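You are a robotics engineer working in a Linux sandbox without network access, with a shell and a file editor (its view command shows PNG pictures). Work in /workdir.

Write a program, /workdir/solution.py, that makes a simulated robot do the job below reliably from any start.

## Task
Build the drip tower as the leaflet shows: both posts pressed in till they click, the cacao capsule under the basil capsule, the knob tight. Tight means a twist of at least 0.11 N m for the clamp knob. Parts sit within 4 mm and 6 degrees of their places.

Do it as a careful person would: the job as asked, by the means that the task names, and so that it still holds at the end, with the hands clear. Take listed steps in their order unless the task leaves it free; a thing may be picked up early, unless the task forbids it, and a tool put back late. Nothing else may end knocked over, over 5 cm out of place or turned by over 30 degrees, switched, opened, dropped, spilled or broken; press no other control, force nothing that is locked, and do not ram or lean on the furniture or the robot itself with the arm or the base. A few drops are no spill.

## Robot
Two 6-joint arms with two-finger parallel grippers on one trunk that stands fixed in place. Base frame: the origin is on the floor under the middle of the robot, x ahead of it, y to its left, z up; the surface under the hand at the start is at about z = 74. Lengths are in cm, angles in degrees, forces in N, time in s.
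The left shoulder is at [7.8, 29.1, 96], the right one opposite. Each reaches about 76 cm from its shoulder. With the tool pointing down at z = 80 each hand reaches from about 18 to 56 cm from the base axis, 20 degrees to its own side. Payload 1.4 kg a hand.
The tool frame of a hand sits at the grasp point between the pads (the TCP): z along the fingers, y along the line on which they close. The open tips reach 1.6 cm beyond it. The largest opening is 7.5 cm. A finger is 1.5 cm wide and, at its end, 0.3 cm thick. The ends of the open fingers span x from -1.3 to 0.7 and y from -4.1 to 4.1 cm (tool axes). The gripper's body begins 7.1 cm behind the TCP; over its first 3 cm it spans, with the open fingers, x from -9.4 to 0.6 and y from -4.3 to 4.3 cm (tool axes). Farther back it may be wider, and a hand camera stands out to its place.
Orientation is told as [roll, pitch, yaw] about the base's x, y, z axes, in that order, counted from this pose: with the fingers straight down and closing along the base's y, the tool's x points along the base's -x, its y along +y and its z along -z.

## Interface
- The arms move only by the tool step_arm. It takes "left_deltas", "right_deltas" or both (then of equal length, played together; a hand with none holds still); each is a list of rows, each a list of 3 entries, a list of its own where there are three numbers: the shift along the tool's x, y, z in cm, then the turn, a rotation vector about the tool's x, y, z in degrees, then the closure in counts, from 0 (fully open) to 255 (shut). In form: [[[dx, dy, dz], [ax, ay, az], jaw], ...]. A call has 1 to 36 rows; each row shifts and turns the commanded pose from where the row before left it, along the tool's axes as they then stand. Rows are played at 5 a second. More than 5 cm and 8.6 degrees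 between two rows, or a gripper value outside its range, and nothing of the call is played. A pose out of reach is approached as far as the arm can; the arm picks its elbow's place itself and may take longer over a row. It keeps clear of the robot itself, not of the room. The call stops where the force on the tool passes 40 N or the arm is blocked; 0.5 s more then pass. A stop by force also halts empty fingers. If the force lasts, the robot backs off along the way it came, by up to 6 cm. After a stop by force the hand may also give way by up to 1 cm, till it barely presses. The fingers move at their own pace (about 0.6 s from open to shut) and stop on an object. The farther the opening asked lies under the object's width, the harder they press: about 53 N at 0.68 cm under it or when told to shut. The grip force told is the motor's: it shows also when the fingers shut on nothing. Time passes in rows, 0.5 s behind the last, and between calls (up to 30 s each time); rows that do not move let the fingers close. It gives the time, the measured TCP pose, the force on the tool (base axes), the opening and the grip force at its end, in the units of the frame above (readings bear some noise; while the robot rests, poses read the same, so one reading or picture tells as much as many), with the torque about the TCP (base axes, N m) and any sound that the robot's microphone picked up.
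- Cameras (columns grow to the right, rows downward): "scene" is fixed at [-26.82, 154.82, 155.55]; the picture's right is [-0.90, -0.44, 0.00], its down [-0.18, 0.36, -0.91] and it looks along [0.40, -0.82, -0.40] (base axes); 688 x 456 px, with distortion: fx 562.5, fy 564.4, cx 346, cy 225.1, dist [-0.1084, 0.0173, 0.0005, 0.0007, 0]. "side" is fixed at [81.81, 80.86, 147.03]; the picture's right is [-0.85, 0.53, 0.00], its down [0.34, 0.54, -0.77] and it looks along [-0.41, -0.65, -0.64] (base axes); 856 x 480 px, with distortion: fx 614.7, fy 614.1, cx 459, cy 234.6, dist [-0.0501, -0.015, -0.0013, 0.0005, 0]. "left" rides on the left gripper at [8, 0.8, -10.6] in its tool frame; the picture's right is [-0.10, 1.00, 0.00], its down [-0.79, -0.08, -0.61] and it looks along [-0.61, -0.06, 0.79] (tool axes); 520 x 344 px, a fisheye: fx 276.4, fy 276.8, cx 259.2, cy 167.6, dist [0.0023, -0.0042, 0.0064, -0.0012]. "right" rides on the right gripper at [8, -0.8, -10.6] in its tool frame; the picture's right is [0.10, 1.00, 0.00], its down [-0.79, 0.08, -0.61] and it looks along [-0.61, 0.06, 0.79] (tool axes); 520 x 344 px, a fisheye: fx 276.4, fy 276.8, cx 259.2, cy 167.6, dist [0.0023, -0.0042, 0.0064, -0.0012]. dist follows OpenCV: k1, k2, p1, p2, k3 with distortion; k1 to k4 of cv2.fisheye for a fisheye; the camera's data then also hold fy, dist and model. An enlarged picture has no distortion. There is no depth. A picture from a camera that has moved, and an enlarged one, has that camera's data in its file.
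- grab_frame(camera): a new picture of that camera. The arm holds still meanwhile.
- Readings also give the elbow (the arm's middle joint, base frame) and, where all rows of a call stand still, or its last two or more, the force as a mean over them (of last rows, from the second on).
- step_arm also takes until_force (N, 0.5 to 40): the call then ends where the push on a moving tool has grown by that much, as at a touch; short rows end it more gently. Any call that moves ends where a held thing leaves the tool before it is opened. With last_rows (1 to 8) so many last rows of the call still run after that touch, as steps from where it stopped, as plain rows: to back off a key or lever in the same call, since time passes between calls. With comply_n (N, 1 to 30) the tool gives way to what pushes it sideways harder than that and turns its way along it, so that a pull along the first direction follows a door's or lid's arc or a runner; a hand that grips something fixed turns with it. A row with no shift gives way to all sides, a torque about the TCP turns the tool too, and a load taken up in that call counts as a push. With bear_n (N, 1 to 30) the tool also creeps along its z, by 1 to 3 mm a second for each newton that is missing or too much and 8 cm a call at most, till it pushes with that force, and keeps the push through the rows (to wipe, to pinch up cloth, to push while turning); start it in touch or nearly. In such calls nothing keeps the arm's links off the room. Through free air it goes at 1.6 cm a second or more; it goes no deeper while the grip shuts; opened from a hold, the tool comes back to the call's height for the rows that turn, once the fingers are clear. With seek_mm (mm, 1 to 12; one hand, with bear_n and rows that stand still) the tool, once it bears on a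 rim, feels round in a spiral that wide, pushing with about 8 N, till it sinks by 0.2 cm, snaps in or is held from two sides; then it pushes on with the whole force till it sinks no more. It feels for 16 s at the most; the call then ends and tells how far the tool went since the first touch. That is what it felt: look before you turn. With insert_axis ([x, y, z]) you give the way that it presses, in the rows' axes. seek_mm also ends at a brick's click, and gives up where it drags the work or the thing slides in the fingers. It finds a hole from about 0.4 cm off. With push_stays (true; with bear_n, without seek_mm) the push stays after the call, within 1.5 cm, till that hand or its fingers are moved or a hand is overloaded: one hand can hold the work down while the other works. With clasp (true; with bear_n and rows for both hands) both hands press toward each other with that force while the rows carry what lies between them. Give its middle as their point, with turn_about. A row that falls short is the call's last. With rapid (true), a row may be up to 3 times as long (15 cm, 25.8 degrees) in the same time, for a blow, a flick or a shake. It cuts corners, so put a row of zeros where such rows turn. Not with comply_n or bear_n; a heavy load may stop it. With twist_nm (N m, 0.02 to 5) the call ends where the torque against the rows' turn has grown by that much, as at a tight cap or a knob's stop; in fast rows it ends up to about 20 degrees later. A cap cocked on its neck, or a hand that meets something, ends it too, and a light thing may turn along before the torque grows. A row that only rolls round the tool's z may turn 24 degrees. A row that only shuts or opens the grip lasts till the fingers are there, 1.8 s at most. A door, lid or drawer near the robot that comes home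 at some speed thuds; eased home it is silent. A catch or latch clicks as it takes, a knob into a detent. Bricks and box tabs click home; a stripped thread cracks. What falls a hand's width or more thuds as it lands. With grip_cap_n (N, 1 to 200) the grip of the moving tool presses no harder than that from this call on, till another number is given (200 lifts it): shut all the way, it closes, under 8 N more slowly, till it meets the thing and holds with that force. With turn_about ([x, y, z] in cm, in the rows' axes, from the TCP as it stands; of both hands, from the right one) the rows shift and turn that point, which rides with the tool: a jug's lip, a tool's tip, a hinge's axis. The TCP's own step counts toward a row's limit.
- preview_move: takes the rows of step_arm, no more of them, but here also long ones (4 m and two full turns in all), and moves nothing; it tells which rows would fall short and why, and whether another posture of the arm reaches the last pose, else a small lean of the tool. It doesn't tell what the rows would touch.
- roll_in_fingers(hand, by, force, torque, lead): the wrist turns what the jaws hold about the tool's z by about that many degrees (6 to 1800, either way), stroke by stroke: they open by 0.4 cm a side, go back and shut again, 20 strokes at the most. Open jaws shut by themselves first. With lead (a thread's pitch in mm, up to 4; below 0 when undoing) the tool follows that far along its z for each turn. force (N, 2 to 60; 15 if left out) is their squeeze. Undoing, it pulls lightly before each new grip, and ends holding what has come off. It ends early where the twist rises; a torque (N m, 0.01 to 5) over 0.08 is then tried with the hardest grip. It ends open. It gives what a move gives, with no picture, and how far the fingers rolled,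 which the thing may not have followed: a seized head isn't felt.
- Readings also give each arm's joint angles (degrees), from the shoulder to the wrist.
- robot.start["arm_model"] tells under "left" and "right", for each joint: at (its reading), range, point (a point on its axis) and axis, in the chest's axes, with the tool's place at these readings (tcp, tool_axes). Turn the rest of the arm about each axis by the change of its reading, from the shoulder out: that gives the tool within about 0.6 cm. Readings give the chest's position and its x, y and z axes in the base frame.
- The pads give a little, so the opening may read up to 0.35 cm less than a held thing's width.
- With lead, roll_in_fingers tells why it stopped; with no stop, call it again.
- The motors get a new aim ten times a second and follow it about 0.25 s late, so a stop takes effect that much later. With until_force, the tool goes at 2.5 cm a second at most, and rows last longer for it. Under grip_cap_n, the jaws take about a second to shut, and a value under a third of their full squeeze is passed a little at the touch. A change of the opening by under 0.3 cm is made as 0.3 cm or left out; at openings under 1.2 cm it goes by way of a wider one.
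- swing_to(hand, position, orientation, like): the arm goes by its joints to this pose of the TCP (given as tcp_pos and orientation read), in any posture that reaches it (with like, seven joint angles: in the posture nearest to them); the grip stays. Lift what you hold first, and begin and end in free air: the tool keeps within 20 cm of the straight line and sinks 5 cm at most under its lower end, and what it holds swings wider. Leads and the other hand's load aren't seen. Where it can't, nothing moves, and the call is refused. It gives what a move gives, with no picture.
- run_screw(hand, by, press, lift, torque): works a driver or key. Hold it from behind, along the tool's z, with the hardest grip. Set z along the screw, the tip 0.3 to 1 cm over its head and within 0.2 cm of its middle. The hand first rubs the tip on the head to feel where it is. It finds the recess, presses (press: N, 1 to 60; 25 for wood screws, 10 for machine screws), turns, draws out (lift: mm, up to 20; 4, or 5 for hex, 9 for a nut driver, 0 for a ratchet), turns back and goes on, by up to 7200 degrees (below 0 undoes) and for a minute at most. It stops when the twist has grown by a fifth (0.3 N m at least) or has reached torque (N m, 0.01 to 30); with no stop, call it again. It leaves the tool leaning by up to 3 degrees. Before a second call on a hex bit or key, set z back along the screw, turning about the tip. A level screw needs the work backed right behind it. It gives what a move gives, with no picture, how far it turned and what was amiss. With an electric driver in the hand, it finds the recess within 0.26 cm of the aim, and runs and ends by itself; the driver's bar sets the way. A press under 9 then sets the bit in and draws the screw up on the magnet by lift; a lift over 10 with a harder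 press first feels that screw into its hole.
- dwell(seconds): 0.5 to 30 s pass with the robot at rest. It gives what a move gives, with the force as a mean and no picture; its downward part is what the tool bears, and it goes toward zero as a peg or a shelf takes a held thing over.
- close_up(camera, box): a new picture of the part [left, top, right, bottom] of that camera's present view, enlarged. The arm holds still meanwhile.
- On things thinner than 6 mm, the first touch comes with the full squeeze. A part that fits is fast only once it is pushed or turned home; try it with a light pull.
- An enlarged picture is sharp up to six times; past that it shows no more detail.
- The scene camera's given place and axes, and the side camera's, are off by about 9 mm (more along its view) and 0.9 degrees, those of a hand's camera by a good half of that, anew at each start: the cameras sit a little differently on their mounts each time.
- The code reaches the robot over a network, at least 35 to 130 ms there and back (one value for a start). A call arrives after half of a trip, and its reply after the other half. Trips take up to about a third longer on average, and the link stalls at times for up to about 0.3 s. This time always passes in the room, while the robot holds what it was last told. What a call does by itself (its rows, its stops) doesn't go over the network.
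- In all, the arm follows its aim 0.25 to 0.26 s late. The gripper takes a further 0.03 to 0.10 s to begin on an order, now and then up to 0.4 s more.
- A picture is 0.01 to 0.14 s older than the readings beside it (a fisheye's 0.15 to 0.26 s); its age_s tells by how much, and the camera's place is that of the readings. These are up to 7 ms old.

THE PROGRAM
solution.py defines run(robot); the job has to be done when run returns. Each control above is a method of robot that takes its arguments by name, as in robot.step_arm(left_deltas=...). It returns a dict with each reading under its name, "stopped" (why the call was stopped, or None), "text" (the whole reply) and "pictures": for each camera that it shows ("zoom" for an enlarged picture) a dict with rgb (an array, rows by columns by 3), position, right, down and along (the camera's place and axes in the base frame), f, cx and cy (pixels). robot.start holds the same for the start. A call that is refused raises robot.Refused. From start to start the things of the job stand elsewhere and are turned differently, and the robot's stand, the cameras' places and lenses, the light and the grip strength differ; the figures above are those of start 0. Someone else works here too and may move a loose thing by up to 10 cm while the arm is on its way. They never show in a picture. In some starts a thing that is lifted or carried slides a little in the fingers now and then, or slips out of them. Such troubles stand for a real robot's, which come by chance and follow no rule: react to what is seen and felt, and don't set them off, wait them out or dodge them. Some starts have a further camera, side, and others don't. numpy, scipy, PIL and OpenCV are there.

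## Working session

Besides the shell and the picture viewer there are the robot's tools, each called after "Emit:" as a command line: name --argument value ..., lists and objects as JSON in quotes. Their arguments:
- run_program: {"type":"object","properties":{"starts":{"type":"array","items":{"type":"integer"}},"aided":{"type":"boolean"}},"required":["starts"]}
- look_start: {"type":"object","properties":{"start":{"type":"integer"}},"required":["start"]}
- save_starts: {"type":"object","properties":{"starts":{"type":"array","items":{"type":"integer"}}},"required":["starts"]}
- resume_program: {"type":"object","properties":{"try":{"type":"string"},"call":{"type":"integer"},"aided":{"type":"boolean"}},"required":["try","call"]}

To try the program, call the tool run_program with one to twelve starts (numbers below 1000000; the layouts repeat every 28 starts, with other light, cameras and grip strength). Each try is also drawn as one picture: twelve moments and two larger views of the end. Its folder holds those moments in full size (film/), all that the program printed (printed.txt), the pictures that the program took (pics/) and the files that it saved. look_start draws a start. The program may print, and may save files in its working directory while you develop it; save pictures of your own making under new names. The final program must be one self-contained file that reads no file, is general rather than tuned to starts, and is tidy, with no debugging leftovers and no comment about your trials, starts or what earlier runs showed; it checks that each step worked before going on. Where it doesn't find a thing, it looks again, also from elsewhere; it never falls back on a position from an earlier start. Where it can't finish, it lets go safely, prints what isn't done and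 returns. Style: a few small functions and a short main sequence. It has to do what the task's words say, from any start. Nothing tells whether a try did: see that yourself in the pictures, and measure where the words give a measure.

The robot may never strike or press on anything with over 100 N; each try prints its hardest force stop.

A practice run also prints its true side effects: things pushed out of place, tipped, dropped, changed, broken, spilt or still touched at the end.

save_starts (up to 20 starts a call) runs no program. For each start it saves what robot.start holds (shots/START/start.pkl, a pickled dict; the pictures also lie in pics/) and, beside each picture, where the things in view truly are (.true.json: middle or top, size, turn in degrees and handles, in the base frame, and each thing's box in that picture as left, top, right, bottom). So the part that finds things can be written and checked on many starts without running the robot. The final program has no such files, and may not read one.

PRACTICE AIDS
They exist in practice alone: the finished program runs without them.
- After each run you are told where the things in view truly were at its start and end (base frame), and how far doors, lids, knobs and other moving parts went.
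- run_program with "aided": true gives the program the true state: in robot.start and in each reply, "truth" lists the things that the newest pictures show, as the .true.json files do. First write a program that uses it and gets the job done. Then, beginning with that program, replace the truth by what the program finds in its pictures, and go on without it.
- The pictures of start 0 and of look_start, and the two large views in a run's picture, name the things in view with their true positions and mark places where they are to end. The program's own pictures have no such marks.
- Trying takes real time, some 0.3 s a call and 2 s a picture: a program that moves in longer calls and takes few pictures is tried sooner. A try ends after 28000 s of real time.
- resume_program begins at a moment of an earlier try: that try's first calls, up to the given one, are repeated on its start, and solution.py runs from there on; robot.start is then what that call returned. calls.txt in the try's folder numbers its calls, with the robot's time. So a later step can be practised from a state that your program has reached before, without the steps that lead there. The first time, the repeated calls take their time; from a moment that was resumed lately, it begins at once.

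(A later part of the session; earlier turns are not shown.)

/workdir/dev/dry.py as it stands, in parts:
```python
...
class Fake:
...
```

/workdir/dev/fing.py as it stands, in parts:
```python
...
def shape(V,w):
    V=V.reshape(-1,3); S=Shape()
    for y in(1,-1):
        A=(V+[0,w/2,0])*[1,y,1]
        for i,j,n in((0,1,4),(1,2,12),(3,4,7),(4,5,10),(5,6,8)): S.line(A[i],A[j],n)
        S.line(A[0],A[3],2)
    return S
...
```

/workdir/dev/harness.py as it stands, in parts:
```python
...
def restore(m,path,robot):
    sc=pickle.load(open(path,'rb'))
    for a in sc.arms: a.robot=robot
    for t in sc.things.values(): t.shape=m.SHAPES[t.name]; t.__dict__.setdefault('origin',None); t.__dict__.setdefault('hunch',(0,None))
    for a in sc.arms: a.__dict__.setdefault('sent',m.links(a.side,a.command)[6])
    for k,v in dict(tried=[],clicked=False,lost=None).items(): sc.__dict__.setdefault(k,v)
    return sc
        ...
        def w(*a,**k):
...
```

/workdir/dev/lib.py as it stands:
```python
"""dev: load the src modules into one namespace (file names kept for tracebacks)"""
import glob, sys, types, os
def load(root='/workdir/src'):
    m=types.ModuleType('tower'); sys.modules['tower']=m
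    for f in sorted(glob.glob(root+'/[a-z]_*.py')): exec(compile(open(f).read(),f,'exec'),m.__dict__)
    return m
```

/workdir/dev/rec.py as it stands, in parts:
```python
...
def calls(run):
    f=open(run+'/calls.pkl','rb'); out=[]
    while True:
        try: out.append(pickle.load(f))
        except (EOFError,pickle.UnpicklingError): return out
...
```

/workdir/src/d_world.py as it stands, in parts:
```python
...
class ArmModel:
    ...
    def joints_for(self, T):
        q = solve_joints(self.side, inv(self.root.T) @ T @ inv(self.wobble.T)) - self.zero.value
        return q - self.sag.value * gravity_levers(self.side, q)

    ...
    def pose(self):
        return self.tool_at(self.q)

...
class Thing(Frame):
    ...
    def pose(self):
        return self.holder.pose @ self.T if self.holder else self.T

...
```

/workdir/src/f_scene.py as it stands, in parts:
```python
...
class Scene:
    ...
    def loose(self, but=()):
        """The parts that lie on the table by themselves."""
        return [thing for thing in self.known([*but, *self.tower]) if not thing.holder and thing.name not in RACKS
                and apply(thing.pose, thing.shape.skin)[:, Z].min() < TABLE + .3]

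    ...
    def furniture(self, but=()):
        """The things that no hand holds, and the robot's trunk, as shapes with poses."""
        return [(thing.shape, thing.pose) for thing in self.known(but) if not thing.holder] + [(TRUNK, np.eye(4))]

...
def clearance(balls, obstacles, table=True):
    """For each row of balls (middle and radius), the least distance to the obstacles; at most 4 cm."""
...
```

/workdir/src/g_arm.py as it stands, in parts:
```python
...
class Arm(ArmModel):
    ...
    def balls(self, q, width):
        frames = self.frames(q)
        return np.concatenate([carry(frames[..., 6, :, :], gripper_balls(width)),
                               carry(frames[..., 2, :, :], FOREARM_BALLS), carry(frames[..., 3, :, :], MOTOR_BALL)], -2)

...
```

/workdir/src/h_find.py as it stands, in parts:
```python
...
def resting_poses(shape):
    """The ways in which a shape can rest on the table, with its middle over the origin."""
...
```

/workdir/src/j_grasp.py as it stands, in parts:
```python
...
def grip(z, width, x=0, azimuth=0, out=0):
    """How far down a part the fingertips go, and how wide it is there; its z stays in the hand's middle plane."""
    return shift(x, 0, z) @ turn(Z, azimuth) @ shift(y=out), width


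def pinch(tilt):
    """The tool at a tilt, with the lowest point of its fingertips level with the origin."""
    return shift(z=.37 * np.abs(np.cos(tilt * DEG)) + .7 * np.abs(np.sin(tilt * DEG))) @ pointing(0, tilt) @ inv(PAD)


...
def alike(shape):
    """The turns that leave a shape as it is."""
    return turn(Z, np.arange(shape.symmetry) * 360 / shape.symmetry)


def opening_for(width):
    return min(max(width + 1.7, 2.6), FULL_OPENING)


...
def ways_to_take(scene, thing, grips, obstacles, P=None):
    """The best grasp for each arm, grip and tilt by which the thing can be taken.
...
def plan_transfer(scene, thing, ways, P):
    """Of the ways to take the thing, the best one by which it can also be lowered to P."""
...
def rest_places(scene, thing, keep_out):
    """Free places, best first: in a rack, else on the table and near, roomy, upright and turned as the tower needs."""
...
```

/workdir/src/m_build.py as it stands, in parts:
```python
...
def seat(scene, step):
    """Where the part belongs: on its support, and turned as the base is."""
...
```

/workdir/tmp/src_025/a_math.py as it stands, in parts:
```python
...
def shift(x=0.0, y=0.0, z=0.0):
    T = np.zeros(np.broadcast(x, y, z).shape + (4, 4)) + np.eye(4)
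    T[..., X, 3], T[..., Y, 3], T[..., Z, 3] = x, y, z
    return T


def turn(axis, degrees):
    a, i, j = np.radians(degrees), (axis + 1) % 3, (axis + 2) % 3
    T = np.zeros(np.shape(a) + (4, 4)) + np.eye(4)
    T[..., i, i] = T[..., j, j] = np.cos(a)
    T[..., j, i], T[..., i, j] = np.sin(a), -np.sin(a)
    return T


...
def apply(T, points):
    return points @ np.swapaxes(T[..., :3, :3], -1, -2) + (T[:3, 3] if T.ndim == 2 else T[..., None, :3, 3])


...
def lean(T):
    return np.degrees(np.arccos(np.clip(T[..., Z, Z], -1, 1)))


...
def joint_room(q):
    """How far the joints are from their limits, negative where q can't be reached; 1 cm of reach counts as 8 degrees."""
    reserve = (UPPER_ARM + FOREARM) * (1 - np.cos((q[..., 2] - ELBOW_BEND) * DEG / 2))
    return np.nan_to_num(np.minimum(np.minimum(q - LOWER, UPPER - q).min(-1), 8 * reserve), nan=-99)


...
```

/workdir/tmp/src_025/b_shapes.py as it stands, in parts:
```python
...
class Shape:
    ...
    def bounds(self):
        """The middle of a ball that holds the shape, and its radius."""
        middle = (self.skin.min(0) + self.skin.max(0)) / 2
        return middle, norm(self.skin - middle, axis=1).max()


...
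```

```bash
cd /workdir; W=170 dev/lg 030_start6 | grep -E "advance|take|DROPPED|lies|missing|!!|rese" | sed -n '1,75p' | cut -c1-150; cd dev; python - <<'E'
import rec
last=None
for i,(n,k,r) in enumerate(rec.calls('/workdir/runs/030_start6')):
    for t in r.get('truth') or []:
        if t['name']=='rum reservoir':
            c=(tuple(t['centre']),t['tilt'])
            if c!=last and i<1300: print(i,n,r.get('t'),c)
            last=c
E
```

```text
 94 missing [] leaning []
 94 advance small flask
 94 take clamp knob right tilt15 cost1.0
 121 advance small flask
 121 take small flask left tilt25 cost1.3
 148 look left flas:.89/100 base:.93/19 funn:.81/30 rese:.82/13 rack:.93/40
 149 advance small flask
 181 advance small flask
 181 take small flask left tilt15 cost1.1
 195 DROPPED small flask [43.23 20.86 83.37]
 197 lies [[35.7, 30.2, 76.8], 90, 86.0]
 197 !! Stopped injected drop
 202 advance small flask
 218 missing [] leaning [('small flask', 89)]
 219 advance small flask
 219 take small flask left tilt55 cost7.4
 222 look left flas:.84/99 rese:.03/44 spre:.83/74 rack:.75/44
 225 look left flas:.93/99 rese:.02/33 spre:.79/75 rack:.72/55
 232 look left flas:.87/86 rese:.06/47 spre:.88/80 rack:.79/24
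 257 advance small flask
 257 advance drip funnel
 257 take drip funnel left tilt20 cost1.3
 306 advance drip funnel
 306 advance long post
 306 take long post right tilt20 cost1.9
 351 advance long post
 377 advance small ring arm
 377 take small ring arm left tilt35 cost5.0
 431 advance small ring arm
 431 advance short post
 431 take short post right tilt30 cost2.5
 474 advance short post
 498 advance infusion glass
 498 take infusion glass left tilt30 cost1.6
 545 advance infusion glass
 545 advance stem filter
 545 take stem filter left tilt25 cost1.9
 598 advance stem filter
 598 advance cacao capsule
 598 take cacao capsule right tilt30 cost3.2
 644 advance cacao capsule
 644 advance basil capsule
 644 take basil capsule right tilt25 cost2.3
 658 DROPPED basil capsule [56.42 -26.23 91.21]
 660 lies [[58.6, -31.2, 75.1], 0, 63.0]
 660 !! Stopped injected drop
 665 advance basil capsule
 680 missing [] leaning []
 681 advance basil capsule
 681 take basil capsule right tilt25 cost2.3
 724 advance basil capsule
 724 advance drip spreader
 724 take drip spreader left tilt20 cost1.9
 768 advance drip spreader
 768 advance large ring arm
 768 take large ring arm right tilt35 cost3.4
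 811 advance large ring arm
 811 advance clamp knob
 811 take clamp knob right tilt35 cost2.2
 853 advance clamp knob
 968 !! Stopped stopped in row 24 (right hand): the torque grew by the amount asked; the commanded pose is now the measured one
 974 !! Stopped stopped in row 4 (right hand): the torque grew by the amount asked; the commanded pose is now the measured one
 980 !! Stopped stopped in row 3 (right hand): the torque grew by the amount asked; the commanded pose is now the measured one
 989 advance rum reservoir
 989 take rum reservoir left tilt30 cost2.0
 993 look left rese:.07/120 rack:.93/48
 994 look left rese:.11/122 rack:.94/96
 994 !! Lost the rum reservoir is not where it was
 996 advance rum reservoir
 996 search rum reservoir
 996 search_round rum reservoir
1012 missing [('rum reservoir', .47, array([29., 21., 77.]))] leaning []
1055 missing [('rum reservoir', .47, array([29., 21., 77.]))] leaning []
1055 !! Trouble the rum reservoir cannot be found
1057 advance rum reservoir
0 start 0.0 ((36.4, 38.3, 77.7), 0)
195 step_arm 290.4 ((36.9, 40.6, 78.1), 39)
196 step_arm 294.8 ((33.7, 36.0, 74.3), 0)
198 dwell 296.4 ((32.5, 35.6, 74.3), 0)
199 step_arm 297.1 ((32.0, 35.4, 74.3), 0)
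200 step_arm 298.3 ((31.2, 35.1, 74.3), 0)
201 step_arm 300.8 ((29.8, 34.1, 74.3), 0)
202 dwell 302.4 ((28.9, 33.7, 74.3), 0)
203 step_arm 303.4 ((28.4, 33.2, 74.3), 0)
204 dwell 304.5 ((27.9, 32.7, 74.3), 0)
205 grab_frame None ((27.8, 32.7, 74.3), 0)
207 close_up None ((27.8, 32.6, 74.3), 0)
208 step_arm 309.1 ((24.8, 31.5, 74.3), 0)
209 dwell 310.1 ((24.3, 31.0, 74.3), 0)
211 close_up None ((24.2, 31.0, 74.3), 0)
213 step_arm 318.2 ((24.0, 28.0, 74.3), 0)
214 step_arm 318.9 ((24.0, 27.7, 74.3), 0)
215 dwell 319.9 ((24.0, 27.5, 74.3), 0)
216 grab_frame None ((24.0, 27.4, 74.3), 0)
219 dwell 326.7 ((24.0, 27.2, 74.3), 0)
220 step_arm 331.3 ((24.0, 27.1, 74.3), 0)
233 step_arm 350.4 ((24.0, 27.0, 74.3), 0)
235 step_arm 356.8 ((24.0, 27.1, 74.3), 0)
243 dwell 366.2 ((24.0, 27.0, 74.3), 0)
244 close_up None ((24.0, 27.1, 74.3), 0)
245 close_up None ((24.0, 27.0, 74.3), 0)
249 step_arm 370.3 ((24.0, 27.1, 74.3), 0)
250 step_arm 371.6 ((24.0, 27.0, 74.3), 0)
252 step_arm 373.5 ((24.0, 27.1, 74.3), 0)
263 dwell 392.6 ((24.0, 27.0, 74.3), 0)
265 step_arm 394.1 ((24.0, 27.1, 74.3), 0)
269 dwell 399.8 ((24.0, 27.0, 74.3), 0)
270 close_up None ((24.0, 27.1, 74.3), 0)
279 step_arm 417.0 ((24.0, 27.0, 74.3), 0)
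280 step_arm 419.2 ((24.0, 26.9, 74.3), 0)
281 dwell 420.2 ((24.0, 26.8, 74.3), 0)
284 close_up None ((24.0, 26.9, 74.3), 0)
287 dwell 424.3 ((24.0, 26.8, 74.3), 0)
291 dwell 427.8 ((24.0, 26.9, 74.3), 0)
294 step_arm 430.2 ((24.0, 26.8, 74.3), 0)
302 step_arm 440.0 ((24.0, 26.9, 74.3), 0)
303 dwell 441.0 ((24.0, 26.8, 74.3), 0)
308 step_arm 453.0 ((24.0, 26.9, 74.3), 0)
312 dwell 456.6 ((24.0, 26.8, 74.3), 0)
321 step_arm 468.8 ((24.0, 26.7, 74.3), 0)
328 step_arm 482.6 ((24.0, 26.8, 74.3), 0)
329 dwell 483.6 ((24.0, 26.7, 74.3), 0)
332 step_arm 486.5 ((24.0, 26.8, 74.3), 0)
333 step_arm 489.1 ((24.0, 26.7, 74.3), 0)
335 step_arm 494.2 ((24.0, 26.6, 74.3), 0)
338 close_up None ((24.0, 26.5, 74.3), 0)
339 step_arm 496.5 ((24.0, 26.6, 74.3), 0)
341 step_arm 499.0 ((24.0, 26.7, 74.3), 0)
342 step_arm 500.1 ((24.0, 26.6, 74.3), 0)
343 step_arm 500.9 ((24.0, 26.5, 74.3), 0)
344 step_arm 502.1 ((24.0, 26.6, 74.3), 0)
345 step_arm 502.8 ((24.0, 26.5, 74.3), 0)
346 step_arm 504.0 ((24.0, 26.6, 74.3), 0)
352 step_arm 515.0 ((24.0, 26.4, 74.3), 0)
356 step_arm 518.3 ((24.0, 26.3, 74.3), 0)
361 step_arm 524.3 ((24.0, 26.4, 74.3), 0)
364 step_arm 528.6 ((24.0, 26.3, 74.3), 0)
365 step_arm 531.3 ((24.0, 26.4, 74.3), 0)
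366 step_arm 535.3 ((24.0, 26.3, 74.3), 0)
369 step_arm 554.4 ((24.0, 26.2, 74.3), 0)
370 step_arm 562.1 ((24.0, 25.9, 74.3), 0)
371 step_arm 563.7 ((24.0, 26.0, 74.3), 0)
379 step_arm 586.4 ((24.0, 25.9, 74.3), 0)
384 dwell 592.8 ((24.0, 25.8, 74.3), 0)
386 step_arm 594.5 ((24.0, 25.9, 74.3), 0)
393 step_arm 607.1 ((24.0, 25.8, 74.3), 0)
395 step_arm 613.7 ((24.0, 25.9, 74.3), 0)
396 dwell 614.8 ((24.0, 25.8, 74.3), 0)
399 step_arm 617.4 ((24.0, 25.9, 74.3), 0)
400 step_arm 619.8 ((24.0, 25.8, 74.3), 0)
401 dwell 620.8 ((24.0, 25.9, 74.3), 0)
404 step_arm 623.6 ((24.0, 25.8, 74.3), 0)
408 step_arm 627.5 ((24.0, 25.7, 74.3), 0)
420 step_arm 640.7 ((24.0, 25.6, 74.3), 0)
421 step_arm 641.9 ((24.0, 25.7, 74.3), 0)
423 step_arm 643.4 ((24.0, 25.6, 74.3), 0)
431 dwell 651.9 ((24.0, 25.5, 74.3), 0)
433 step_arm 662.8 ((24.0, 25.4, 74.3), 0)
441 step_arm 671.2 ((24.0, 25.5, 74.3), 0)
448 step_arm 685.5 ((24.0, 25.4, 74.3), 0)
453 step_arm 691.2 ((24.0, 25.3, 74.3), 0)
460 close_up None ((24.0, 25.4, 74.3), 0)
466 step_arm 702.6 ((24.0, 25.5, 74.3), 0)
468 step_arm 704.5 ((24.0, 25.4, 74.3), 0)
469 step_arm 705.6 ((24.0, 25.5, 74.3), 0)
475 step_arm 715.9 ((24.0, 25.4, 74.3), 0)
476 step_arm 717.7 ((24.0, 25.5, 74.3), 0)
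477 dwell 718.7 ((24.0, 25.4, 74.3), 0)
479 step_arm 720.3 ((24.0, 25.5, 74.3), 0)
484 step_arm 726.4 ((24.0, 25.4, 74.3), 0)
487 step_arm 732.4 ((24.0, 25.5, 74.3), 0)
490 step_arm 747.8 ((24.0, 25.4, 74.3), 0)
491 step_arm 755.6 ((24.0, 25.5, 74.3), 0)
493 step_arm 757.9 ((24.0, 25.4, 74.3), 0)
494 step_arm 759.0 ((24.0, 25.3, 74.3), 0)
495 step_arm 761.6 ((24.0, 25.2, 74.3), 0)
498 dwell 763.9 ((24.0, 25.1, 74.3), 0)
500 step_arm 773.4 ((24.0, 24.9, 74.3), 0)
501 dwell 774.4 ((24.0, 24.8, 74.3), 0)
504 step_arm 776.7 ((24.0, 24.7, 74.3), 0)
510 step_arm 783.9 ((24.0, 24.8, 74.3), 0)
511 step_arm 785.6 ((24.0, 24.7, 74.3), 0)
512 dwell 786.7 ((24.0, 24.8, 74.3), 0)
514 step_arm 792.8 ((24.0, 24.7, 74.3), 0)
516 step_arm 798.8 ((24.0, 24.6, 74.3), 0)
517 dwell 799.9 ((24.0, 24.5, 74.3), 0)
519 close_up None ((24.0, 24.6, 74.3), 0)
520 step_arm 802.7 ((24.0, 24.5, 74.3), 0)
521 step_arm 805.1 ((24.0, 24.4, 74.3), 0)
535 step_arm 821.0 ((24.0, 24.3, 74.3), 0)
541 step_arm 828.5 ((24.0, 24.4, 74.3), 0)
545 dwell 831.0 ((24.0, 24.3, 74.3), 0)
548 dwell 842.0 ((24.0, 24.2, 74.3), 0)
556 step_arm 851.0 ((24.0, 24.3, 74.3), 0)
566 step_arm 868.5 ((24.0, 24.2, 74.3), 0)
574 step_arm 878.7 ((24.0, 24.4, 74.3), 0)
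576 dwell 881.5 ((24.0, 24.3, 74.3), 0)
578 close_up None ((24.0, 24.4, 74.3), 0)
580 step_arm 884.0 ((24.0, 24.3, 74.3), 0)
581 step_arm 885.2 ((24.0, 24.4, 74.3), 0)
584 step_arm 889.2 ((24.0, 24.3, 74.3), 0)
589 step_arm 895.0 ((24.0, 24.2, 74.3), 0)
594 step_arm 901.8 ((24.0, 24.3, 74.3), 0)
598 dwell 904.4 ((24.0, 24.4, 74.3), 0)
599 step_arm 909.2 ((24.0, 24.3, 74.3), 0)
603 step_arm 916.0 ((24.0, 24.2, 74.3), 0)
612 step_arm 930.8 ((24.0, 24.4, 74.3), 0)
618 step_arm 939.5 ((24.0, 24.5, 74.3), 0)
624 dwell 945.5 ((24.0, 24.4, 74.3), 0)
633 step_arm 952.0 ((24.0, 24.5, 74.3), 0)
639 step_arm 958.2 ((24.0, 24.6, 74.3), 0)
645 step_arm 968.3 ((24.0, 24.5, 74.3), 0)
655 step_arm 982.2 ((24.0, 24.6, 74.3), 0)
658 step_arm 985.8 ((24.0, 24.5, 74.3), 0)
659 step_arm 990.6 ((24.0, 24.4, 74.3), 0)
661 dwell 992.2 ((24.0, 24.5, 74.3), 0)
662 dwell 993.7 ((24.0, 24.4, 74.3), 0)
667 dwell 1000.9 ((24.0, 24.3, 74.3), 0)
673 grab_frame None ((24.0, 24.4, 74.3), 0)
675 close_up None ((24.0, 24.3, 74.3), 0)
676 step_arm 1012.7 ((24.0, 24.4, 74.3), 0)
681 dwell 1015.6 ((24.0, 24.3, 74.3), 0)
682 step_arm 1019.7 ((24.0, 24.4, 74.3), 0)
689 step_arm 1026.0 ((24.0, 24.5, 74.3), 0)
694 step_arm 1036.4 ((24.0, 24.4, 74.3), 0)
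697 dwell 1043.3 ((24.0, 24.3, 74.3), 0)
700 step_arm 1045.2 ((24.0, 24.2, 74.3), 0)
703 dwell 1049.4 ((24.0, 24.1, 74.3), 0)
706 step_arm 1051.3 ((24.0, 24.2, 74.3), 0)
711 step_arm 1054.6 ((24.0, 24.1, 74.3), 0)
717 step_arm 1060.9 ((24.0, 24.2, 74.3), 0)
719 step_arm 1062.8 ((24.0, 24.1, 74.3), 0)
720 step_arm 1065.4 ((24.0, 24.2, 74.3), 0)
721 dwell 1066.4 ((24.0, 24.1, 74.3), 0)
725 step_arm 1072.9 ((24.0, 24.0, 74.3), 0)
726 step_arm 1076.7 ((24.0, 24.1, 74.3), 0)
734 step_arm 1084.9 ((24.0, 24.0, 74.3), 0)
738 step_arm 1091.9 ((24.0, 23.9, 74.3), 0)
745 step_arm 1102.1 ((24.0, 23.8, 74.3), 0)
764 step_arm 1120.1 ((24.0, 23.7, 74.3), 0)
769 step_arm 1127.9 ((24.0, 23.8, 74.3), 0)
770 step_arm 1132.9 ((24.0, 23.6, 74.3), 0)
778 step_arm 1141.2 ((24.0, 23.5, 74.3), 0)
783 step_arm 1152.5 ((24.0, 23.4, 74.3), 0)
790 step_arm 1164.7 ((24.0, 23.3, 74.3), 0)
801 step_arm 1173.9 ((24.0, 23.4, 74.3), 0)
802 step_arm 1174.9 ((24.0, 23.3, 74.3), 0)
804 step_arm 1177.0 ((24.0, 23.4, 74.3), 0)
806 step_arm 1178.9 ((24.0, 23.5, 74.3), 0)
807 step_arm 1181.5 ((24.0, 23.4, 74.3), 0)
824 dwell 1205.7 ((24.0, 23.3, 74.3), 0)
834 step_arm 1224.1 ((24.0, 23.2, 74.3), 0)
835 step_arm 1226.3 ((24.0, 23.1, 74.3), 0)
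839 step_arm 1229.8 ((24.0, 23.0, 74.3), 0)
847 step_arm 1236.3 ((24.0, 23.1, 74.3), 0)
849 step_arm 1240.0 ((24.0, 23.0, 74.3), 0)
850 dwell 1241.0 ((24.0, 23.1, 74.3), 0)
853 dwell 1242.4 ((24.0, 23.0, 74.3), 0)
861 step_arm 1253.3 ((24.0, 23.1, 74.3), 0)
863 step_arm 1257.8 ((24.0, 23.2, 74.3), 0)
865 step_arm 1260.7 ((24.0, 23.3, 74.3), 0)
869 step_arm 1276.3 ((24.0, 23.2, 74.3), 0)
872 step_arm 1286.0 ((24.0, 23.1, 74.3), 0)
876 step_arm 1296.4 ((24.0, 23.0, 74.3), 0)
877 step_arm 1297.3 ((24.0, 23.1, 74.3), 0)
881 step_arm 1313.7 ((24.0, 23.2, 74.3), 0)
884 step_arm 1323.4 ((24.0, 23.3, 74.3), 0)
885 step_arm 1324.3 ((24.0, 23.2, 74.3), 0)
886 step_arm 1325.5 ((24.0, 23.3, 74.3), 0)
888 step_arm 1333.6 ((24.0, 23.2, 74.3), 0)
892 step_arm 1343.7 ((24.0, 23.3, 74.3), 0)
895 step_arm 1352.5 ((24.0, 23.2, 74.3), 0)
898 step_arm 1361.8 ((24.0, 23.1, 74.3), 0)
901 step_arm 1370.9 ((24.0, 23.2, 74.3), 0)
902 step_arm 1377.7 ((24.0, 23.1, 74.3), 0)
908 step_arm 1396.2 ((24.0, 23.0, 74.3), 0)
910 step_arm 1398.3 ((24.0, 22.9, 74.3), 0)
911 step_arm 1404.2 ((24.0, 22.7, 74.3), 0)
912 step_arm 1406.2 ((24.0, 22.8, 74.3), 0)
917 step_arm 1422.8 ((24.0, 22.7, 74.3), 0)
918 step_arm 1424.8 ((24.0, 22.6, 74.3), 0)
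921 step_arm 1433.8 ((24.0, 22.7, 74.3), 0)
922 step_arm 1434.9 ((24.0, 22.6, 74.3), 0)
924 step_arm 1442.8 ((24.0, 22.5, 74.3), 0)
927 step_arm 1451.5 ((24.0, 22.4, 74.3), 0)
929 step_arm 1458.6 ((24.0, 22.5, 74.3), 0)
930 step_arm 1460.7 ((24.0, 22.4, 74.3), 0)
932 step_arm 1468.5 ((24.0, 22.2, 74.3), 0)
937 step_arm 1479.7 ((24.0, 22.1, 74.3), 0)
938 step_arm 1487.6 ((24.0, 22.0, 74.3), 0)
939 step_arm 1488.6 ((24.0, 21.9, 74.3), 0)
942 step_arm 1497.8 ((24.0, 21.8, 74.3), 0)
946 step_arm 1507.7 ((24.0, 21.7, 74.3), 0)
947 step_arm 1513.6 ((24.0, 21.8, 74.3), 0)
948 step_arm 1515.6 ((24.0, 21.7, 74.3), 0)
949 step_arm 1516.5 ((24.0, 21.8, 74.3), 0)
952 step_arm 1525.8 ((24.0, 21.7, 74.3), 0)
953 step_arm 1531.9 ((24.0, 21.6, 74.3), 0)
956 step_arm 1543.2 ((24.0, 21.4, 74.3), 0)
960 step_arm 1553.4 ((24.0, 21.3, 74.3), 0)
964 step_arm 1562.5 ((24.0, 21.2, 74.3), 0)
968 step_arm 1579.9 ((24.0, 21.3, 74.3), 0)
969 step_arm 1580.6 ((24.0, 21.4, 74.3), 0)
971 step_arm 1584.3 ((24.0, 21.3, 74.3), 0)
974 step_arm 1588.8 ((24.0, 21.2, 74.3), 0)
975 step_arm 1589.6 ((24.0, 21.3, 74.3), 0)
976 step_arm 1590.7 ((24.0, 21.2, 74.3), 0)
978 step_arm 1593.8 ((24.0, 21.1, 74.3), 0)
981 step_arm 1596.6 ((24.0, 21.2, 74.3), 0)
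982 step_arm 1598.2 ((24.0, 21.1, 74.3), 0)
983 step_arm 1598.9 ((24.0, 21.2, 74.3), 0)
989 dwell 1605.2 ((24.0, 21.1, 74.3), 0)
990 step_arm 1610.2 ((24.0, 21.0, 74.3), 0)
991 step_arm 1612.1 ((24.0, 20.9, 74.3), 0)
1002 step_arm 1625.7 ((24.0, 21.0, 74.3), 0)
1007 step_arm 1634.7 ((24.0, 20.9, 74.3), 0)
1014 step_arm 1650.6 ((24.0, 20.8, 74.3), 0)
1025 dwell 1658.8 ((24.0, 20.9, 74.3), 0)
1026 grab_frame None ((24.0, 20.8, 74.3), 0)
1045 step_arm 1674.6 ((24.0, 20.7, 74.3), 0)
1046 dwell 1675.7 ((24.0, 20.6, 74.3), 0)
1048 close_up None ((24.0, 20.7, 74.3), 0)
1050 step_arm 1677.4 ((24.0, 20.6, 74.3), 0)
1051 dwell 1678.5 ((24.0, 20.7, 74.3), 0)
1055 step_arm 1681.4 ((24.0, 20.8, 74.3), 0)
1056 dwell 1708.2 ((24.0, 20.9, 74.3), 0)
1058 step_arm 1711.8 ((24.0, 20.8, 74.3), 0)
1059 dwell 1712.8 ((24.0, 20.9, 74.3), 0)
1061 close_up None ((24.0, 20.8, 74.3), 0)
1062 close_up None ((24.0, 20.9, 74.3), 0)
1063 step_arm 1717.8 ((24.0, 20.8, 74.3), 0)
1068 step_arm 1726.9 ((24.0, 20.7, 74.3), 0)
1070 dwell 1728.7 ((24.0, 20.8, 74.3), 0)
1074 step_arm 1740.0 ((24.0, 20.7, 74.3), 0)
1095 step_arm 1756.7 ((24.0, 20.6, 74.3), 0)
1100 step_arm 1759.7 ((24.0, 20.5, 74.3), 0)
1101 dwell 1760.8 ((24.0, 20.6, 74.3), 0)
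1106 dwell 1764.8 ((24.0, 20.5, 74.3), 0)
1111 step_arm 1769.1 ((24.0, 20.6, 74.3), 0)
1117 dwell 1774.5 ((24.0, 20.7, 74.3), 0)
1127 dwell 1780.3 ((24.0, 20.6, 74.3), 0)
1131 step_arm 1782.7 ((24.0, 20.7, 74.3), 0)
1132 dwell 1783.8 ((24.0, 20.6, 74.3), 0)
1141 step_arm 1788.9 ((24.0, 20.7, 74.3), 0)
1142 dwell 1817.0 ((24.0, 20.3, 74.3), 0)
1143 dwell 1818.6 ((22.6, 20.5, 114.5), 29)
1144 step_arm 1820.6 ((22.6, 17.5, 75.2), 19)
1145 dwell 1821.7 ((22.6, 14.2, 75.2), 19)
1146 grab_frame None ((22.6, 14.1, 75.2), 19)
1147 close_up None ((22.6, 13.9, 75.2), 19)
1148 close_up None ((22.6, 13.7, 75.2), 19)
1149 step_arm 1826.8 ((22.6, -2.1, 75.2), 19)
1150 dwell 1827.8 ((22.6, -5.4, 75.2), 19)
1151 grab_frame None ((22.6, -5.6, 75.2), 19)
1152 close_up None ((22.7, -5.7, 75.2), 19)
1153 close_up None ((22.7, -5.9, 75.2), 19)
1154 step_arm 1835.8 ((22.7, -31.0, 75.2), 19)
1155 step_arm 1836.6 ((22.7, -33.4, 75.2), 19)
1156 dwell 1837.6 ((22.7, -36.7, 75.2), 19)
1157 grab_frame None ((22.7, -36.8, 75.2), 19)
1158 close_up None ((22.7, -37.0, 75.2), 19)
1159 close_up None ((22.7, -37.3, 75.2), 19)
1160 step_arm 1851.2 ((22.6, -53.5, 75.2), 21)
1168 grab_frame None ((22.6, -53.4, 75.2), 21)
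1169 close_up None ((22.6, -53.5, 75.2), 21)
1175 close_up None ((22.6, -53.4, 75.2), 21)
1176 step_arm 1863.0 ((22.6, -53.5, 75.2), 21)
1185 close_up None ((22.6, -53.5, 75.1), 21)
1186 step_arm 1869.2 ((22.6, -53.5, 75.2), 21)
1196 close_up None ((22.6, -53.4, 75.2), 21)
1198 dwell 1879.6 ((22.6, -53.5, 75.2), 21)
1216 close_up None ((22.6, -53.4, 75.2), 21)
1217 step_arm 1891.9 ((22.6, -53.5, 75.2), 21)
1220 close_up None ((22.6, -53.4, 75.2), 21)
1221 close_up None ((22.6, -53.5, 75.2), 21)
1224 dwell 1930.2 ((22.6, -53.4, 75.2), 21)
1225 step_arm 1933.3 ((22.6, -53.5, 75.2), 21)
1229 close_up None ((22.6, -53.4, 75.2), 21)
1230 step_arm 1940.3 ((22.6, -53.5, 75.2), 21)
1234 close_up None ((22.6, -53.4, 75.2), 21)
1235 step_arm 1949.4 ((22.6, -53.5, 75.2), 21)
1241 step_arm 1962.7 ((22.6, -53.4, 75.2), 21)
1242 step_arm 1964.6 ((22.6, -53.5, 75.2), 21)
1244 grab_frame None ((22.6, -53.4, 75.2), 21)
1245 close_up None ((22.6, -53.5, 75.2), 21)
1246 close_up None ((22.6, -53.4, 75.2), 21)
1247 step_arm 1969.6 ((22.6, -53.5, 75.2), 21)
1248 dwell 1970.7 ((22.6, -53.4, 75.2), 21)
1249 grab_frame None ((22.6, -53.5, 75.2), 21)
1259 grab_frame None ((22.6, -53.4, 75.2), 21)
1260 close_up None ((22.6, -53.5, 75.2), 21)
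1272 step_arm 1986.2 ((22.6, -53.4, 75.2), 21)
1273 step_arm 1987.8 ((22.6, -53.5, 75.2), 21)
1276 close_up None ((22.6, -53.4, 75.2), 21)
1277 close_up None ((22.6, -53.5, 75.2), 21)
1279 dwell 1992.8 ((22.6, -53.4, 75.2), 21)
1280 grab_frame None ((22.6, -53.5, 75.2), 21)
1289 dwell 1999.5 ((22.6, -53.4, 75.2), 21)
1290 grab_frame None ((22.6, -53.5, 75.2), 21)
1296 close_up None ((22.6, -53.4, 75.2), 21)
1297 close_up None ((22.6, -53.5, 75.2), 21)
```

```bash
cd /workdir/dev; export OMP_NUM_THREADS=1 OPENBLAS_NUM_THREADS=1; cat off.py | head -30; ls ../runs/030_start3/ck_* | sed -n '8,16p'; ls ../runs/030_start8/ck_* | tail -12 | head -5; cat > t43.py <<'E'
from dry import *
import harness as H
def ck(run,n):
    sc=H.restore(m,glob.glob(f'/workdir/runs/{run}/ck_{n}_*.pkl')[0],Fake(None))
    for a in sc.arms: a.bias=np.zeros(6); a.q=a.command
    return sc
if __name__=='__main__':
    sc=ck('030_start3',636); th=sc[SHORT_POST]; print(th.pose.round(2))
    ways=ways_to_take(sc,th,GRIPS[th.name][1],sc.furniture([th])); print([(w.arm.name[0],round(180-lean(w.T)),round(w.cost,1)) for w in ways])
    R=rest_places(sc,th,[]); print(len(R))
    for i,P in enumerate(R):
        g=plan_transfer(sc,th,ways,P)
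        if g: print(i,P[:3,3].round(),P[:3,2].round(1),round(g.cost,1))
        if i>120: break
E
python t43.py | head -40
```

```text
import sys,time,pickle,glob; sys.path.insert(0,'/workdir/dev')
import lib,rec,numpy as np,cv2,json
np.set_printoptions(precision=2,suppress=True,linewidth=200)
m=lib.load(); globals().update({k:v for k,v in m.__dict__.items() if not k.startswith('__')})
def truth(s):
    th={}
    for f in glob.glob(f'/workdir/shots/{s}/pics/*.true.json'):
        for t in json.load(open(f))['things']: th[t['name']]=t
    return th
def tpose(t):
    T=shift(*t['centre'][:2],t['foot_top_z'][0])@turn(Z,t['yaw'])
    return T@shift({SMALL_ARM:-5.2,LARGE_ARM:-5.35}.get(t['name'],0))
def load_views(run):
    log=rec.calls(run)
    class R:
        start=rec.unpack(log[0][2])
        def grab_frame(**k): return R.r
        close_up=grab_frame
    sc=Scene(); arms={n:Arm(R,sc,n) for n in('left','right')}; whole=[]; enl=[]
    for k,a,r in log[1:]:
        if k=='step_arm':
            for x in sc.arms: x.read(r)
        else: R.r=rec.unpack(r); (whole if k=='grab_frame' else enl).append(arms[a['camera']].snap())
    return sc,whole,enl,{t['name']:t for t in R.start['truth']}
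def overlay(sc,view,k=1,things=None,gam=.8):
    with view:
        p=view.picture; im=cv2.resize((255*(p.rgb[:,:,::-1]/255)**gam).astype(np.uint8),None,fx=k,fy=k,interpolation=cv2.INTER_CUBIC)
        for t in things or sc.known():
            T=inv(view.arm.camera)@t.pose; P,_=visible_edges(p,t.shape,T,sc.screens(view.arm,[t])+[(t.shape,T,-.03)])
            for x,y in p.pixels(apply(T,P)): cv2.circle(im,(int((x*k+(k-1)/2)*16),int((y*k+(k-1)/2)*16)),14,(255,0,255),-1,cv2.LINE_AA,4)
../runs/030_start3/ck_1203_1545.1.pkl
../runs/030_start3/ck_1230_1574.0.pkl
../runs/030_start3/ck_1257_1602.5.pkl
../runs/030_start3/ck_1284_1632.0.pkl
../runs/030_start3/ck_129_226.8.pkl
../runs/030_start3/ck_1311_1661.9.pkl
../runs/030_start3/ck_1338_1690.8.pkl
../runs/030_start3/ck_1365_1720.6.pkl
../runs/030_start3/ck_1392_1749.5.pkl
../runs/030_start8/ck_898_1263.2.pkl
../runs/030_start8/ck_940_1320.2.pkl
../runs/030_start8/ck_94_73.0.pkl
../runs/030_start8/ck_962_1354.7.pkl
../runs/030_start8/ck_979_1377.8.pkl
[[ -0.01  -0.     1.    33.33]
 [ -0.     1.     0.   -44.05]
 [ -1.    -0.    -0.01  75.49]
 [  0.     0.     0.     1.  ]]
[('r', 80, 1.2), ('r', 110, 3.6), ('r', 120, 3.9), ('r', 90, 3.9), ('r', 120, 3.9), ('r', 90, 3.9), ('r', 80, 4.0), ('r', 110, 6.7), ('r', 100, 6.7), ('r', 100, 6.7)]
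183
26 [ 33. -44.  75.] [ 1.  0. -0.] 2.5
27 [ 36. -44.  75.] [ 1.  0. -0.] 4.2
28 [ 30. -44.  75.] [ 1.  0. -0.] 2.2
29 [ 39. -44.  75.] [ 1.  0. -0.] 4.2
30 [ 36. -41.  75.] [ 1.  0. -0.] 3.5
31 [ 33. -41.  75.] [ 1.  0. -0.] 2.4
32 [ 42. -44.  75.] [ 1.  0. -0.] 4.2
33 [ 30. -41.  75.] [ 1.  0. -0.] 2.2
34 [ 39. -41.  75.] [ 1.  0. -0.] 4.2
35 [ 45. -44.  75.] [ 1.  0. -0.] 4.3
36 [ 42. -41.  75.] [ 1.  0. -0.] 4.2
37 [ 34. -41.  75.] [ 0.9 -0.5 -0. ] 2.6
38 [ 37. -41.  75.] [ 0.9 -0.5 -0. ] 4.2
39 [ 34. -47.  75.] [ 0.9  0.5 -0. ] 2.7
40 [ 31. -41.  75.] [ 0.9 -0.5 -0. ] 2.3
41 [ 37. -47.  75.] [ 0.9  0.5 -0. ] 2.7
42 [ 45. -41.  75.] [ 1.  0. -0.] 4.2
43 [ 31. -38.  75.] [ 0.9 -0.5 -0. ] 2.2
44 [ 31. -47.  75.] [ 0.9  0.5 -0. ] 3.4
45 [ 40. -47.  75.] [ 0.9  0.5 -0. ] 4.4
46 [ 40. -41.  75.] [ 0.9 -0.5 -0. ] 4.2
47 [ 34. -38.  75.] [ 0.9 -0.5 -0. ] 2.4
48 [ 43. -47.  75.] [ 0.9  0.5 -0. ] 4.5
49 [ 43. -41.  75.] [ 0.9 -0.5 -0. ] 4.2
50 [ 46. -47.  75.] [ 0.9  0.5 -0. ] 4.5
51 [ 37. -38.  75.] [ 0.9 -0.5 -0. ] 3.5
52 [ 46. -41.  75.] [ 0.9 -0.5 -0. ] 4.2
53 [ 31. -35.  75.] [ 0.9 -0.5 -0. ] 2.1
54 [ 34. -38.  75.] [ 0.5 -0.9 -0. ] 2.2
55 [ 37. -38.  75.] [ 0.5 -0.9 -0. ] 2.4
56 [ 34. -35.  75.] [ 0.5 -0.9 -0. ] 2.2
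57 [ 46. -44.  75.] [ 0.9  0.5 -0. ] 4.5
58 [ 31. -38.  75.] [ 0.5 -0.9 -0. ] 2.1
59 [ 31. -50.  75.] [ 0.5  0.9 -0. ] 2.5
```

```bash
cd /workdir/dev; export OMP_NUM_THREADS=1 OPENBLAS_NUM_THREADS=1; cat > t44.py <<'E'
from t43 import *
sc=ck('030_start3',636); sc.tried=[]
sc[FUNNEL_RACK].known=sc[POST_RACK].known=False
for t in sc.loose(): t.known=False
for name in (SHORT_POST,NEEDLE,FILTER,RESERVOIR,FUNNEL,KNOB,FLASK):
    th=sc[name]; th.known=True
    lies=[T for T in resting_poses(th.shape) if 30<lean(T)<150 and abs(T[1,2])<.01 and T[0,2]>0]
    for L in lies:
        print(name,'lean',round(lean(L)))
        for x,y in ((36,-30),(44,-30),(52,-30),(42,-44)):
            row=[]
            for h in range(0,360,30):
                P=shift(x,y,TABLE)@turn(Z,h)@L
                ways=ways_to_take(sc,th,GRIPS[name][1],[(TRUNK,np.eye(4))],P)
                t=[180-lean(w.T) for w in ways]
                row.append(f'{min(t):4.0f}' if t else '   -')
            print('  ',x,y,*row)
    th.known=False
E
timeout 500 python t44.py
```

```text
short post lean 67
   36 -30   45   40   20    0    5   25   35   25    5   10   25   40
   44 -30   55   55   35    0    0    0   10    0    0   15   40   55
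   52 -30   70   70   55    5    0    0   10    0    0   20   50   70
   42 -44   55   50   25    0    0   10   10    0    5   35   50   55
short post lean 90
   36 -30   70   70   50   40   40   50   60   50   40   50   50   60
   44 -30   80   80   70   50   40   40   40   40   40   50   70   80
   52 -30   90   90   90   45   40   40   40   40   40   45   80   90
   42 -44   80   70   50   40   40   40   40   40   40   55   80   80
short post lean 108
   36 -30   90   80   70   55   55   70   80   70   55   70   70   80
   44 -30  100  100   90   70   55   55   55   55   55   70   90  100
   52 -30  110  110  100   70   55   55   55   55   55   70  100  110
   42 -44  100   90   70   55   55   55   55   55   60   80   90  100
short post lean 115
   36 -30  100   90   80   60   60   80   80   80   60   70   80   90
   44 -30  110  100   90   70   60   60   60   60   60   70   90  100
   52 -30  120  120  110   80   60   60   60   60   60   70  110  120
   42 -44  110  100   80   60   60   60   60   60   70   90  100  110
valve needle lean 84
   36 -30   70   70   50   40   35   60   70   60   35   50   50   60
   44 -30   80   80   70   50   35   35   35   35   35   50   70   80
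   52 -30   90   90   80   50   35   35   35   35   35   45   80   90
   42 -44   80   70   50   35   35   35   45   35   40   60   80   80
valve needle lean 90
   36 -30   70   70   60   45   45   70   70   70   45   55   55   70
   44 -30   90   80   70   55   45   45   45   45   45   55   70   80
   52 -30  100  100   90   55   45   45   45   45   45   55   90   90
   42 -44   90   80   55   45   45   45   50   45   45   70   80   90
stem filter lean 106
   36 -30    -    -    -    -    -    -    -    -    -    -    -    -
   44 -30    -    -    -    -    -    -    -    -    -    -    -    -
   52 -30    -    -    -    -    -    -    -    -    -    -    -    -
   42 -44    -    -    -    -    -    -    -    -    -    -    -    -
rum reservoir lean 79
   36 -30   60   45   15   15   15   40   50   40   15   30   40   50
   44 -30   70   55   20   15   15   15   20   15   15   30   45   60
   52 -30   90   80   50   15   15   15   15   15   15   35   50   70
   42 -44   70   50   35   20   15   15   20   15   25   40   55   70
rum reservoir lean 96
   36 -30   80   70   40   40   40   50   70   50   40   50   60   70
   44 -30   90   80   70   40   40   40   40   40   40   50   70   80
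   52 -30  100   90   70   55   40   40   40   40   40   55   70   90
   42 -44   80   70   60   40   40   40   40   40   50   60   70   90
drip funnel lean 59
   36 -30   40   35   20    5    5   25   30   25    5    5   20   30
   44 -30   50   45   30   10    5    5    5    5    5   10   30   45
   52 -30   60   55   40   20    5    5    5    5    5   20   40   55
   42 -44   45   35   20    5    5    5    5    5    5   25   40   50
clamp knob lean 83
   36 -30   60   55   45   35   35   40   55   45   35   45   45   55
   44 -30   70   70   50   45   35   35   35   35   35   45   50   70
   52 -30   90   80   70   40   35   35   35   35   35   40   70   80
   42 -44   70   55   45   35   35   35   35   35   35   50   60   70
small flask lean 90
   36 -30   70   40   35   35   35   35   60   35   35   45   50   60
   44 -30   80   55   35   35   35   35   35   35   35   45   55   70
   52 -30   90   80   45   35   35   35   35   35   35   45   60   80
   42 -44   80   60   50   35   35   35   35   35   35   55   70   80
small flask lean 114
   36 -30   90   90   60   60   60   60   80   60   60   70   80   80
   44 -30  110   90   80   70   60   60   60   60   60   70   80   90
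   52 -30  120  100   90   70   60   60   60   60   60   70   90  100
   42 -44  100   90   80   60   60   60   60   60   60   80   90  100
```

```bash
cd /workdir/dev; export OMP_NUM_THREADS=1 OPENBLAS_NUM_THREADS=1; cat > t44.py <<'E'
from t43 import *
full=ck('030_start5',int(glob.glob('/workdir/runs/030_start5/ck_12*')[-1].split('_')[-2]))
sc=full; sc.tried=[]; built=[sc[s.name] for s in LEAFLET]
sc[FUNNEL_RACK].known=sc[POST_RACK].known=False
GRIPS[FILTER][1].extend([grip(z,.5) for z in (3,4.4)])
for name in sys.argv[1:]:
    name=getattr(m,name); k=[s.name for s in LEAFLET].index(name); st=LEAFLET[k]
    sc.built=built[:k]
    for i,t in enumerate(built): t.known=i<=k
    th=sc[name]; S=seat(sc,st)@shift(z=st.release); keep=th.T
    lies=[T for T in resting_poses(th.shape) if 30<lean(T)<150 and abs(T[1,2])<.01 and T[0,2]>0]
    L=min(lies,key=lambda T:apply(T,th.shape.bounds[0])[2])
    print(name,'lean',round(lean(L)),'   S=seat U=upright on table; headings 0,30..')
    for x,y in ((30,-30),(36,-30),(44,-30),(52,-30),(42,-44),(42,-20)):
        row=[]
        for h in range(0,360,30):
            P=shift(x,y,TABLE)@turn(Z,h)@L
            ways=ways_to_take(sc,th,GRIPS[name][1],sc.furniture([th]),P)
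            g=plan_transfer(sc,th,ways,S)
            u=[plan_transfer(sc,th,ways,shift(a,b,TABLE)) for a,b in ((36,-30),(46,-30),(54,-30))]
            row.append(('S' if g else '.')+''.join('U' if v else '.' for v in u))
        print('  ',x,y,*row,flush=True)
    th.T=keep
E
timeout 280 python t44.py SHORT_POST NEEDLE FILTER KNOB > ../tmp/a.txt 2>&1 & timeout 280 python t44.py LONG_POST RESERVOIR FUNNEL FLASK > ../tmp/b.txt 2>&1; wait; cat ../tmp/a.txt ../tmp/b.txt
```

```text
short post lean 90    S=seat U=upright on table; headings 0,30..
   30 -30 S.UU S.UU S.UU S.UU SUUU .... .... .... SUUU S.UU S.UU S.UU
   36 -30 S..U S..U S.UU SUUU SUUU .U.. .... .U.. SUUU SUUU S.UU S..U
   44 -30 S... S... S..U SUUU SUUU .UU. .UU. .UU. SUUU SUUU S..U S...
   52 -30 .... .... .... SUUU SUUU .UU. .UU. .UU. SUUU SUUU .... ....
   42 -44 S... S... S.UU SUUU .UU. .UU. .UU. SUUU SUUU S.UU S... S...
   42 -20 S... S... S... .... S... .UU. SUU. .UU. .UU. SUUU S.UU S...
valve needle lean 84    S=seat U=upright on table; headings 0,30..
   30 -30 SUUU SUUU SUUU SUUU SUUU .... .... .... SUUU SUUU SUUU SUUU
   36 -30 SUUU SUUU SUUU SUUU SUUU .UUU .UUU .UUU SUUU SUUU SUUU SUUU
   44 -30 S... S... SUUU SUUU SUUU .UUU .UUU .UUU SUUU SUUU SUUU S...
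   52 -30 S... S... S... SUUU SUUU .UUU .UUU .UUU SUUU SUUU S... S...
   42 -44 S... SUUU SUUU SUUU .UUU .UUU .UUU SUUU SUUU SUUU S... S...
   42 -20 S... S... S... .... .... SUUU SUUU .UUU SUUU SUUU SUUU SUUU
stem filter lean 106    S=seat U=upright on table; headings 0,30..
   30 -30 .... .... .... .... .... .... .... .... .... .... .... ....
   36 -30 .... .... .... .... .... .... .... .... .... .... .... ....
   44 -30 .... .... .... .... .... .... .... .... .... .... .... ....
   52 -30 .... .... .... .... .... .... .... .... .... .... .... ....
   42 -44 .... .... .... .... .... .... .... .... .... .... .... ....
   42 -20 .... .... .... .... .... .... .... .... .... .... .... ....
clamp knob lean 83    S=seat U=upright on table; headings 0,30..
   30 -30 S... SUUU SUUU SUUU SUUU .... .... .... SUUU SUUU SUUU SUUU
   36 -30 S... S... SUUU SUUU SUUU .UUU .... .UUU SUUU SUUU SUUU S...
   44 -30 S... S... S... S... SUUU .UUU .UUU .UUU SUUU SUUU SUUU S...
   52 -30 S... S... S... SUUU SUUU .UUU .UUU .UUU SUUU SUUU S... S...
   42 -44 S... S... SUUU SUUU .UUU .UUU .UUU SUUU SUUU SUUU S... S...
   42 -20 S... S... S... S... S... .UUU SUUU .UUU .UUU SUUU SUUU S...
long post lean 90    S=seat U=upright on table; headings 0,30..
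   30 -30 S.UU S.UU S.UU S.UU SUUU .... .... .... SUUU S.UU S.UU S.UU
   36 -30 S..U S..U S.UU SUUU SUUU .U.. .... .U.. SUUU SUUU S.UU S.UU
   44 -30 S... S... S..U SUUU SUUU .UU. .UU. .UU. SUUU SUUU S..U S...
   52 -30 .... .... S... SUUU SUUU .UU. .UU. .UU. SUUU SUUU S... ....
   42 -44 S... S..U S.UU SUUU .UU. .UU. .UU. SUUU SUUU S.UU S... S...
   42 -20 S... S... S..U S..U S..U .UU. SUU. .UU. SUUU SUUU S.UU S..U
rum reservoir lean 96    S=seat U=upright on table; headings 0,30..
   30 -30 S... S... S... SUUU SUUU S... S... S... SUUU SUUU SUUU S...
   36 -30 S... S... S... S... SUUU SUUU S... SUUU SUUU SUUU SUUU S...
   44 -30 S... S... S... S... SUUU SUUU SUUU SUUU SUUU SUUU S... S...
   52 -30 .... S... S... S... SUUU SUUU SUUU SUUU SUUU SUUU S... S...
   42 -44 S... S... SUUU SUUU SUUU SUUU SUUU SUUU SUUU SUUU S... S...
   42 -20 S... S... .... .... SUUU SUUU SUUU SUUU SUUU SUUU SUUU S...
drip funnel lean 59    S=seat U=upright on table; headings 0,30..
   30 -30 SUUU SUUU SUUU SUUU SUUU SUUU SUU. SUUU SUUU SUUU SUUU SUUU
   36 -30 SUUU SUUU SUUU SUUU SUUU SUUU SUUU SUUU SUUU SUUU SUUU SUUU
   44 -30 SUUU SUUU SUUU SUUU SUUU SUUU SUUU SUUU SUUU SUUU SUUU SUUU
   52 -30 S... SUUU SUUU SUUU SUUU SUUU SUUU SUUU SUUU SUUU SUUU SUUU
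   42 -44 SUUU SUUU SUUU SUUU SUUU SUUU SUUU SUUU SUUU SUUU SUUU SUUU
   42 -20 SUUU SUUU SUUU SUUU SUUU SUUU SUUU SUUU SUUU SUUU SUUU SUUU
small flask lean 114    S=seat U=upright on table; headings 0,30..
   30 -30 .... .... S... S... S... .... .... .... S... .... .... ....
   36 -30 .... .... S... S... S... .... .... .... S... .... .... ....
   44 -30 .... .... .... .... S... S... S... S... S... .... .... ....
   52 -30 .... .... .... .... S... S... S... S... S... S... .... ....
   42 -44 .... .... .... S... S... S... S... S... S... .... .... ....
   42 -20 .... .... .... .... .... S... S... S... S... S... .... ....
```

```bash
cd /workdir/dev; export OMP_NUM_THREADS=1 OPENBLAS_NUM_THREADS=1; cat > t45.py <<'E'
from t43 import *
sc=ck('030_start8',940); th=sc[FILTER]; print(th.pose.round(2), lean(th.pose)); print([round(lean(T)) for T in resting_poses(th.shape)][::12])
for P in (th.pose,):
  for z in (2,3,4.4,5.8):
    place,width=grip(z,.5); tilts=np.r_[TILTS,-TILTS[TILTS>10]]
    G=alike(th.shape)@place@pinch(tilts[:,None]); arm=sc.arms[0]; tools=P@G
    q=arm.joints_for(tools); ok=joint_room(q)>4
    b=arm.balls(q[ok],opening_for(width)); ot=(b[...,2]-b[...,3]-TABLE-.7*(b[...,3]>0)).min(-1); own=clearance(b,[(th.shape,P)],False)
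    i=np.argsort(-np.minimum(ot,own))[:4]; print(z,ok.sum(),ot[i],own[i],(180-lean(G[ok][i])),'axis h',apply(P,np.array([0,0,z]))[2]-TABLE)
E
python t45.py
```

```text
[[ 0.5  -0.87 -0.03 43.25]
 [ 0.87  0.5  -0.01 40.06]
 [ 0.02 -0.02  1.   74.06]
 [ 0.    0.    0.    1.  ]] 1.5116882120889146
[0, 106, 106]
2 332 [2.03 2.02 2.03 2.02] [1.09 1.09 1.09 1.09] [0. 0. 0. 0.] axis h 2.0620874690959994
3 332 [3.03 3.02 3.03 3.02] [1.09 1.09 1.09 1.09] [0. 0. 0. 0.] axis h 3.0617394332317076
4.4 330 [4.43 4.42 4.43 4.42] [1.09 1.09 1.09 1.09] [0. 0. 0. 0.] axis h 4.461252183021713
5.8 328 [5.83 5.82 5.83 5.82] [1.1  1.09 1.09 1.09] [0. 0. 0. 0.] axis h 5.860764932811705
```

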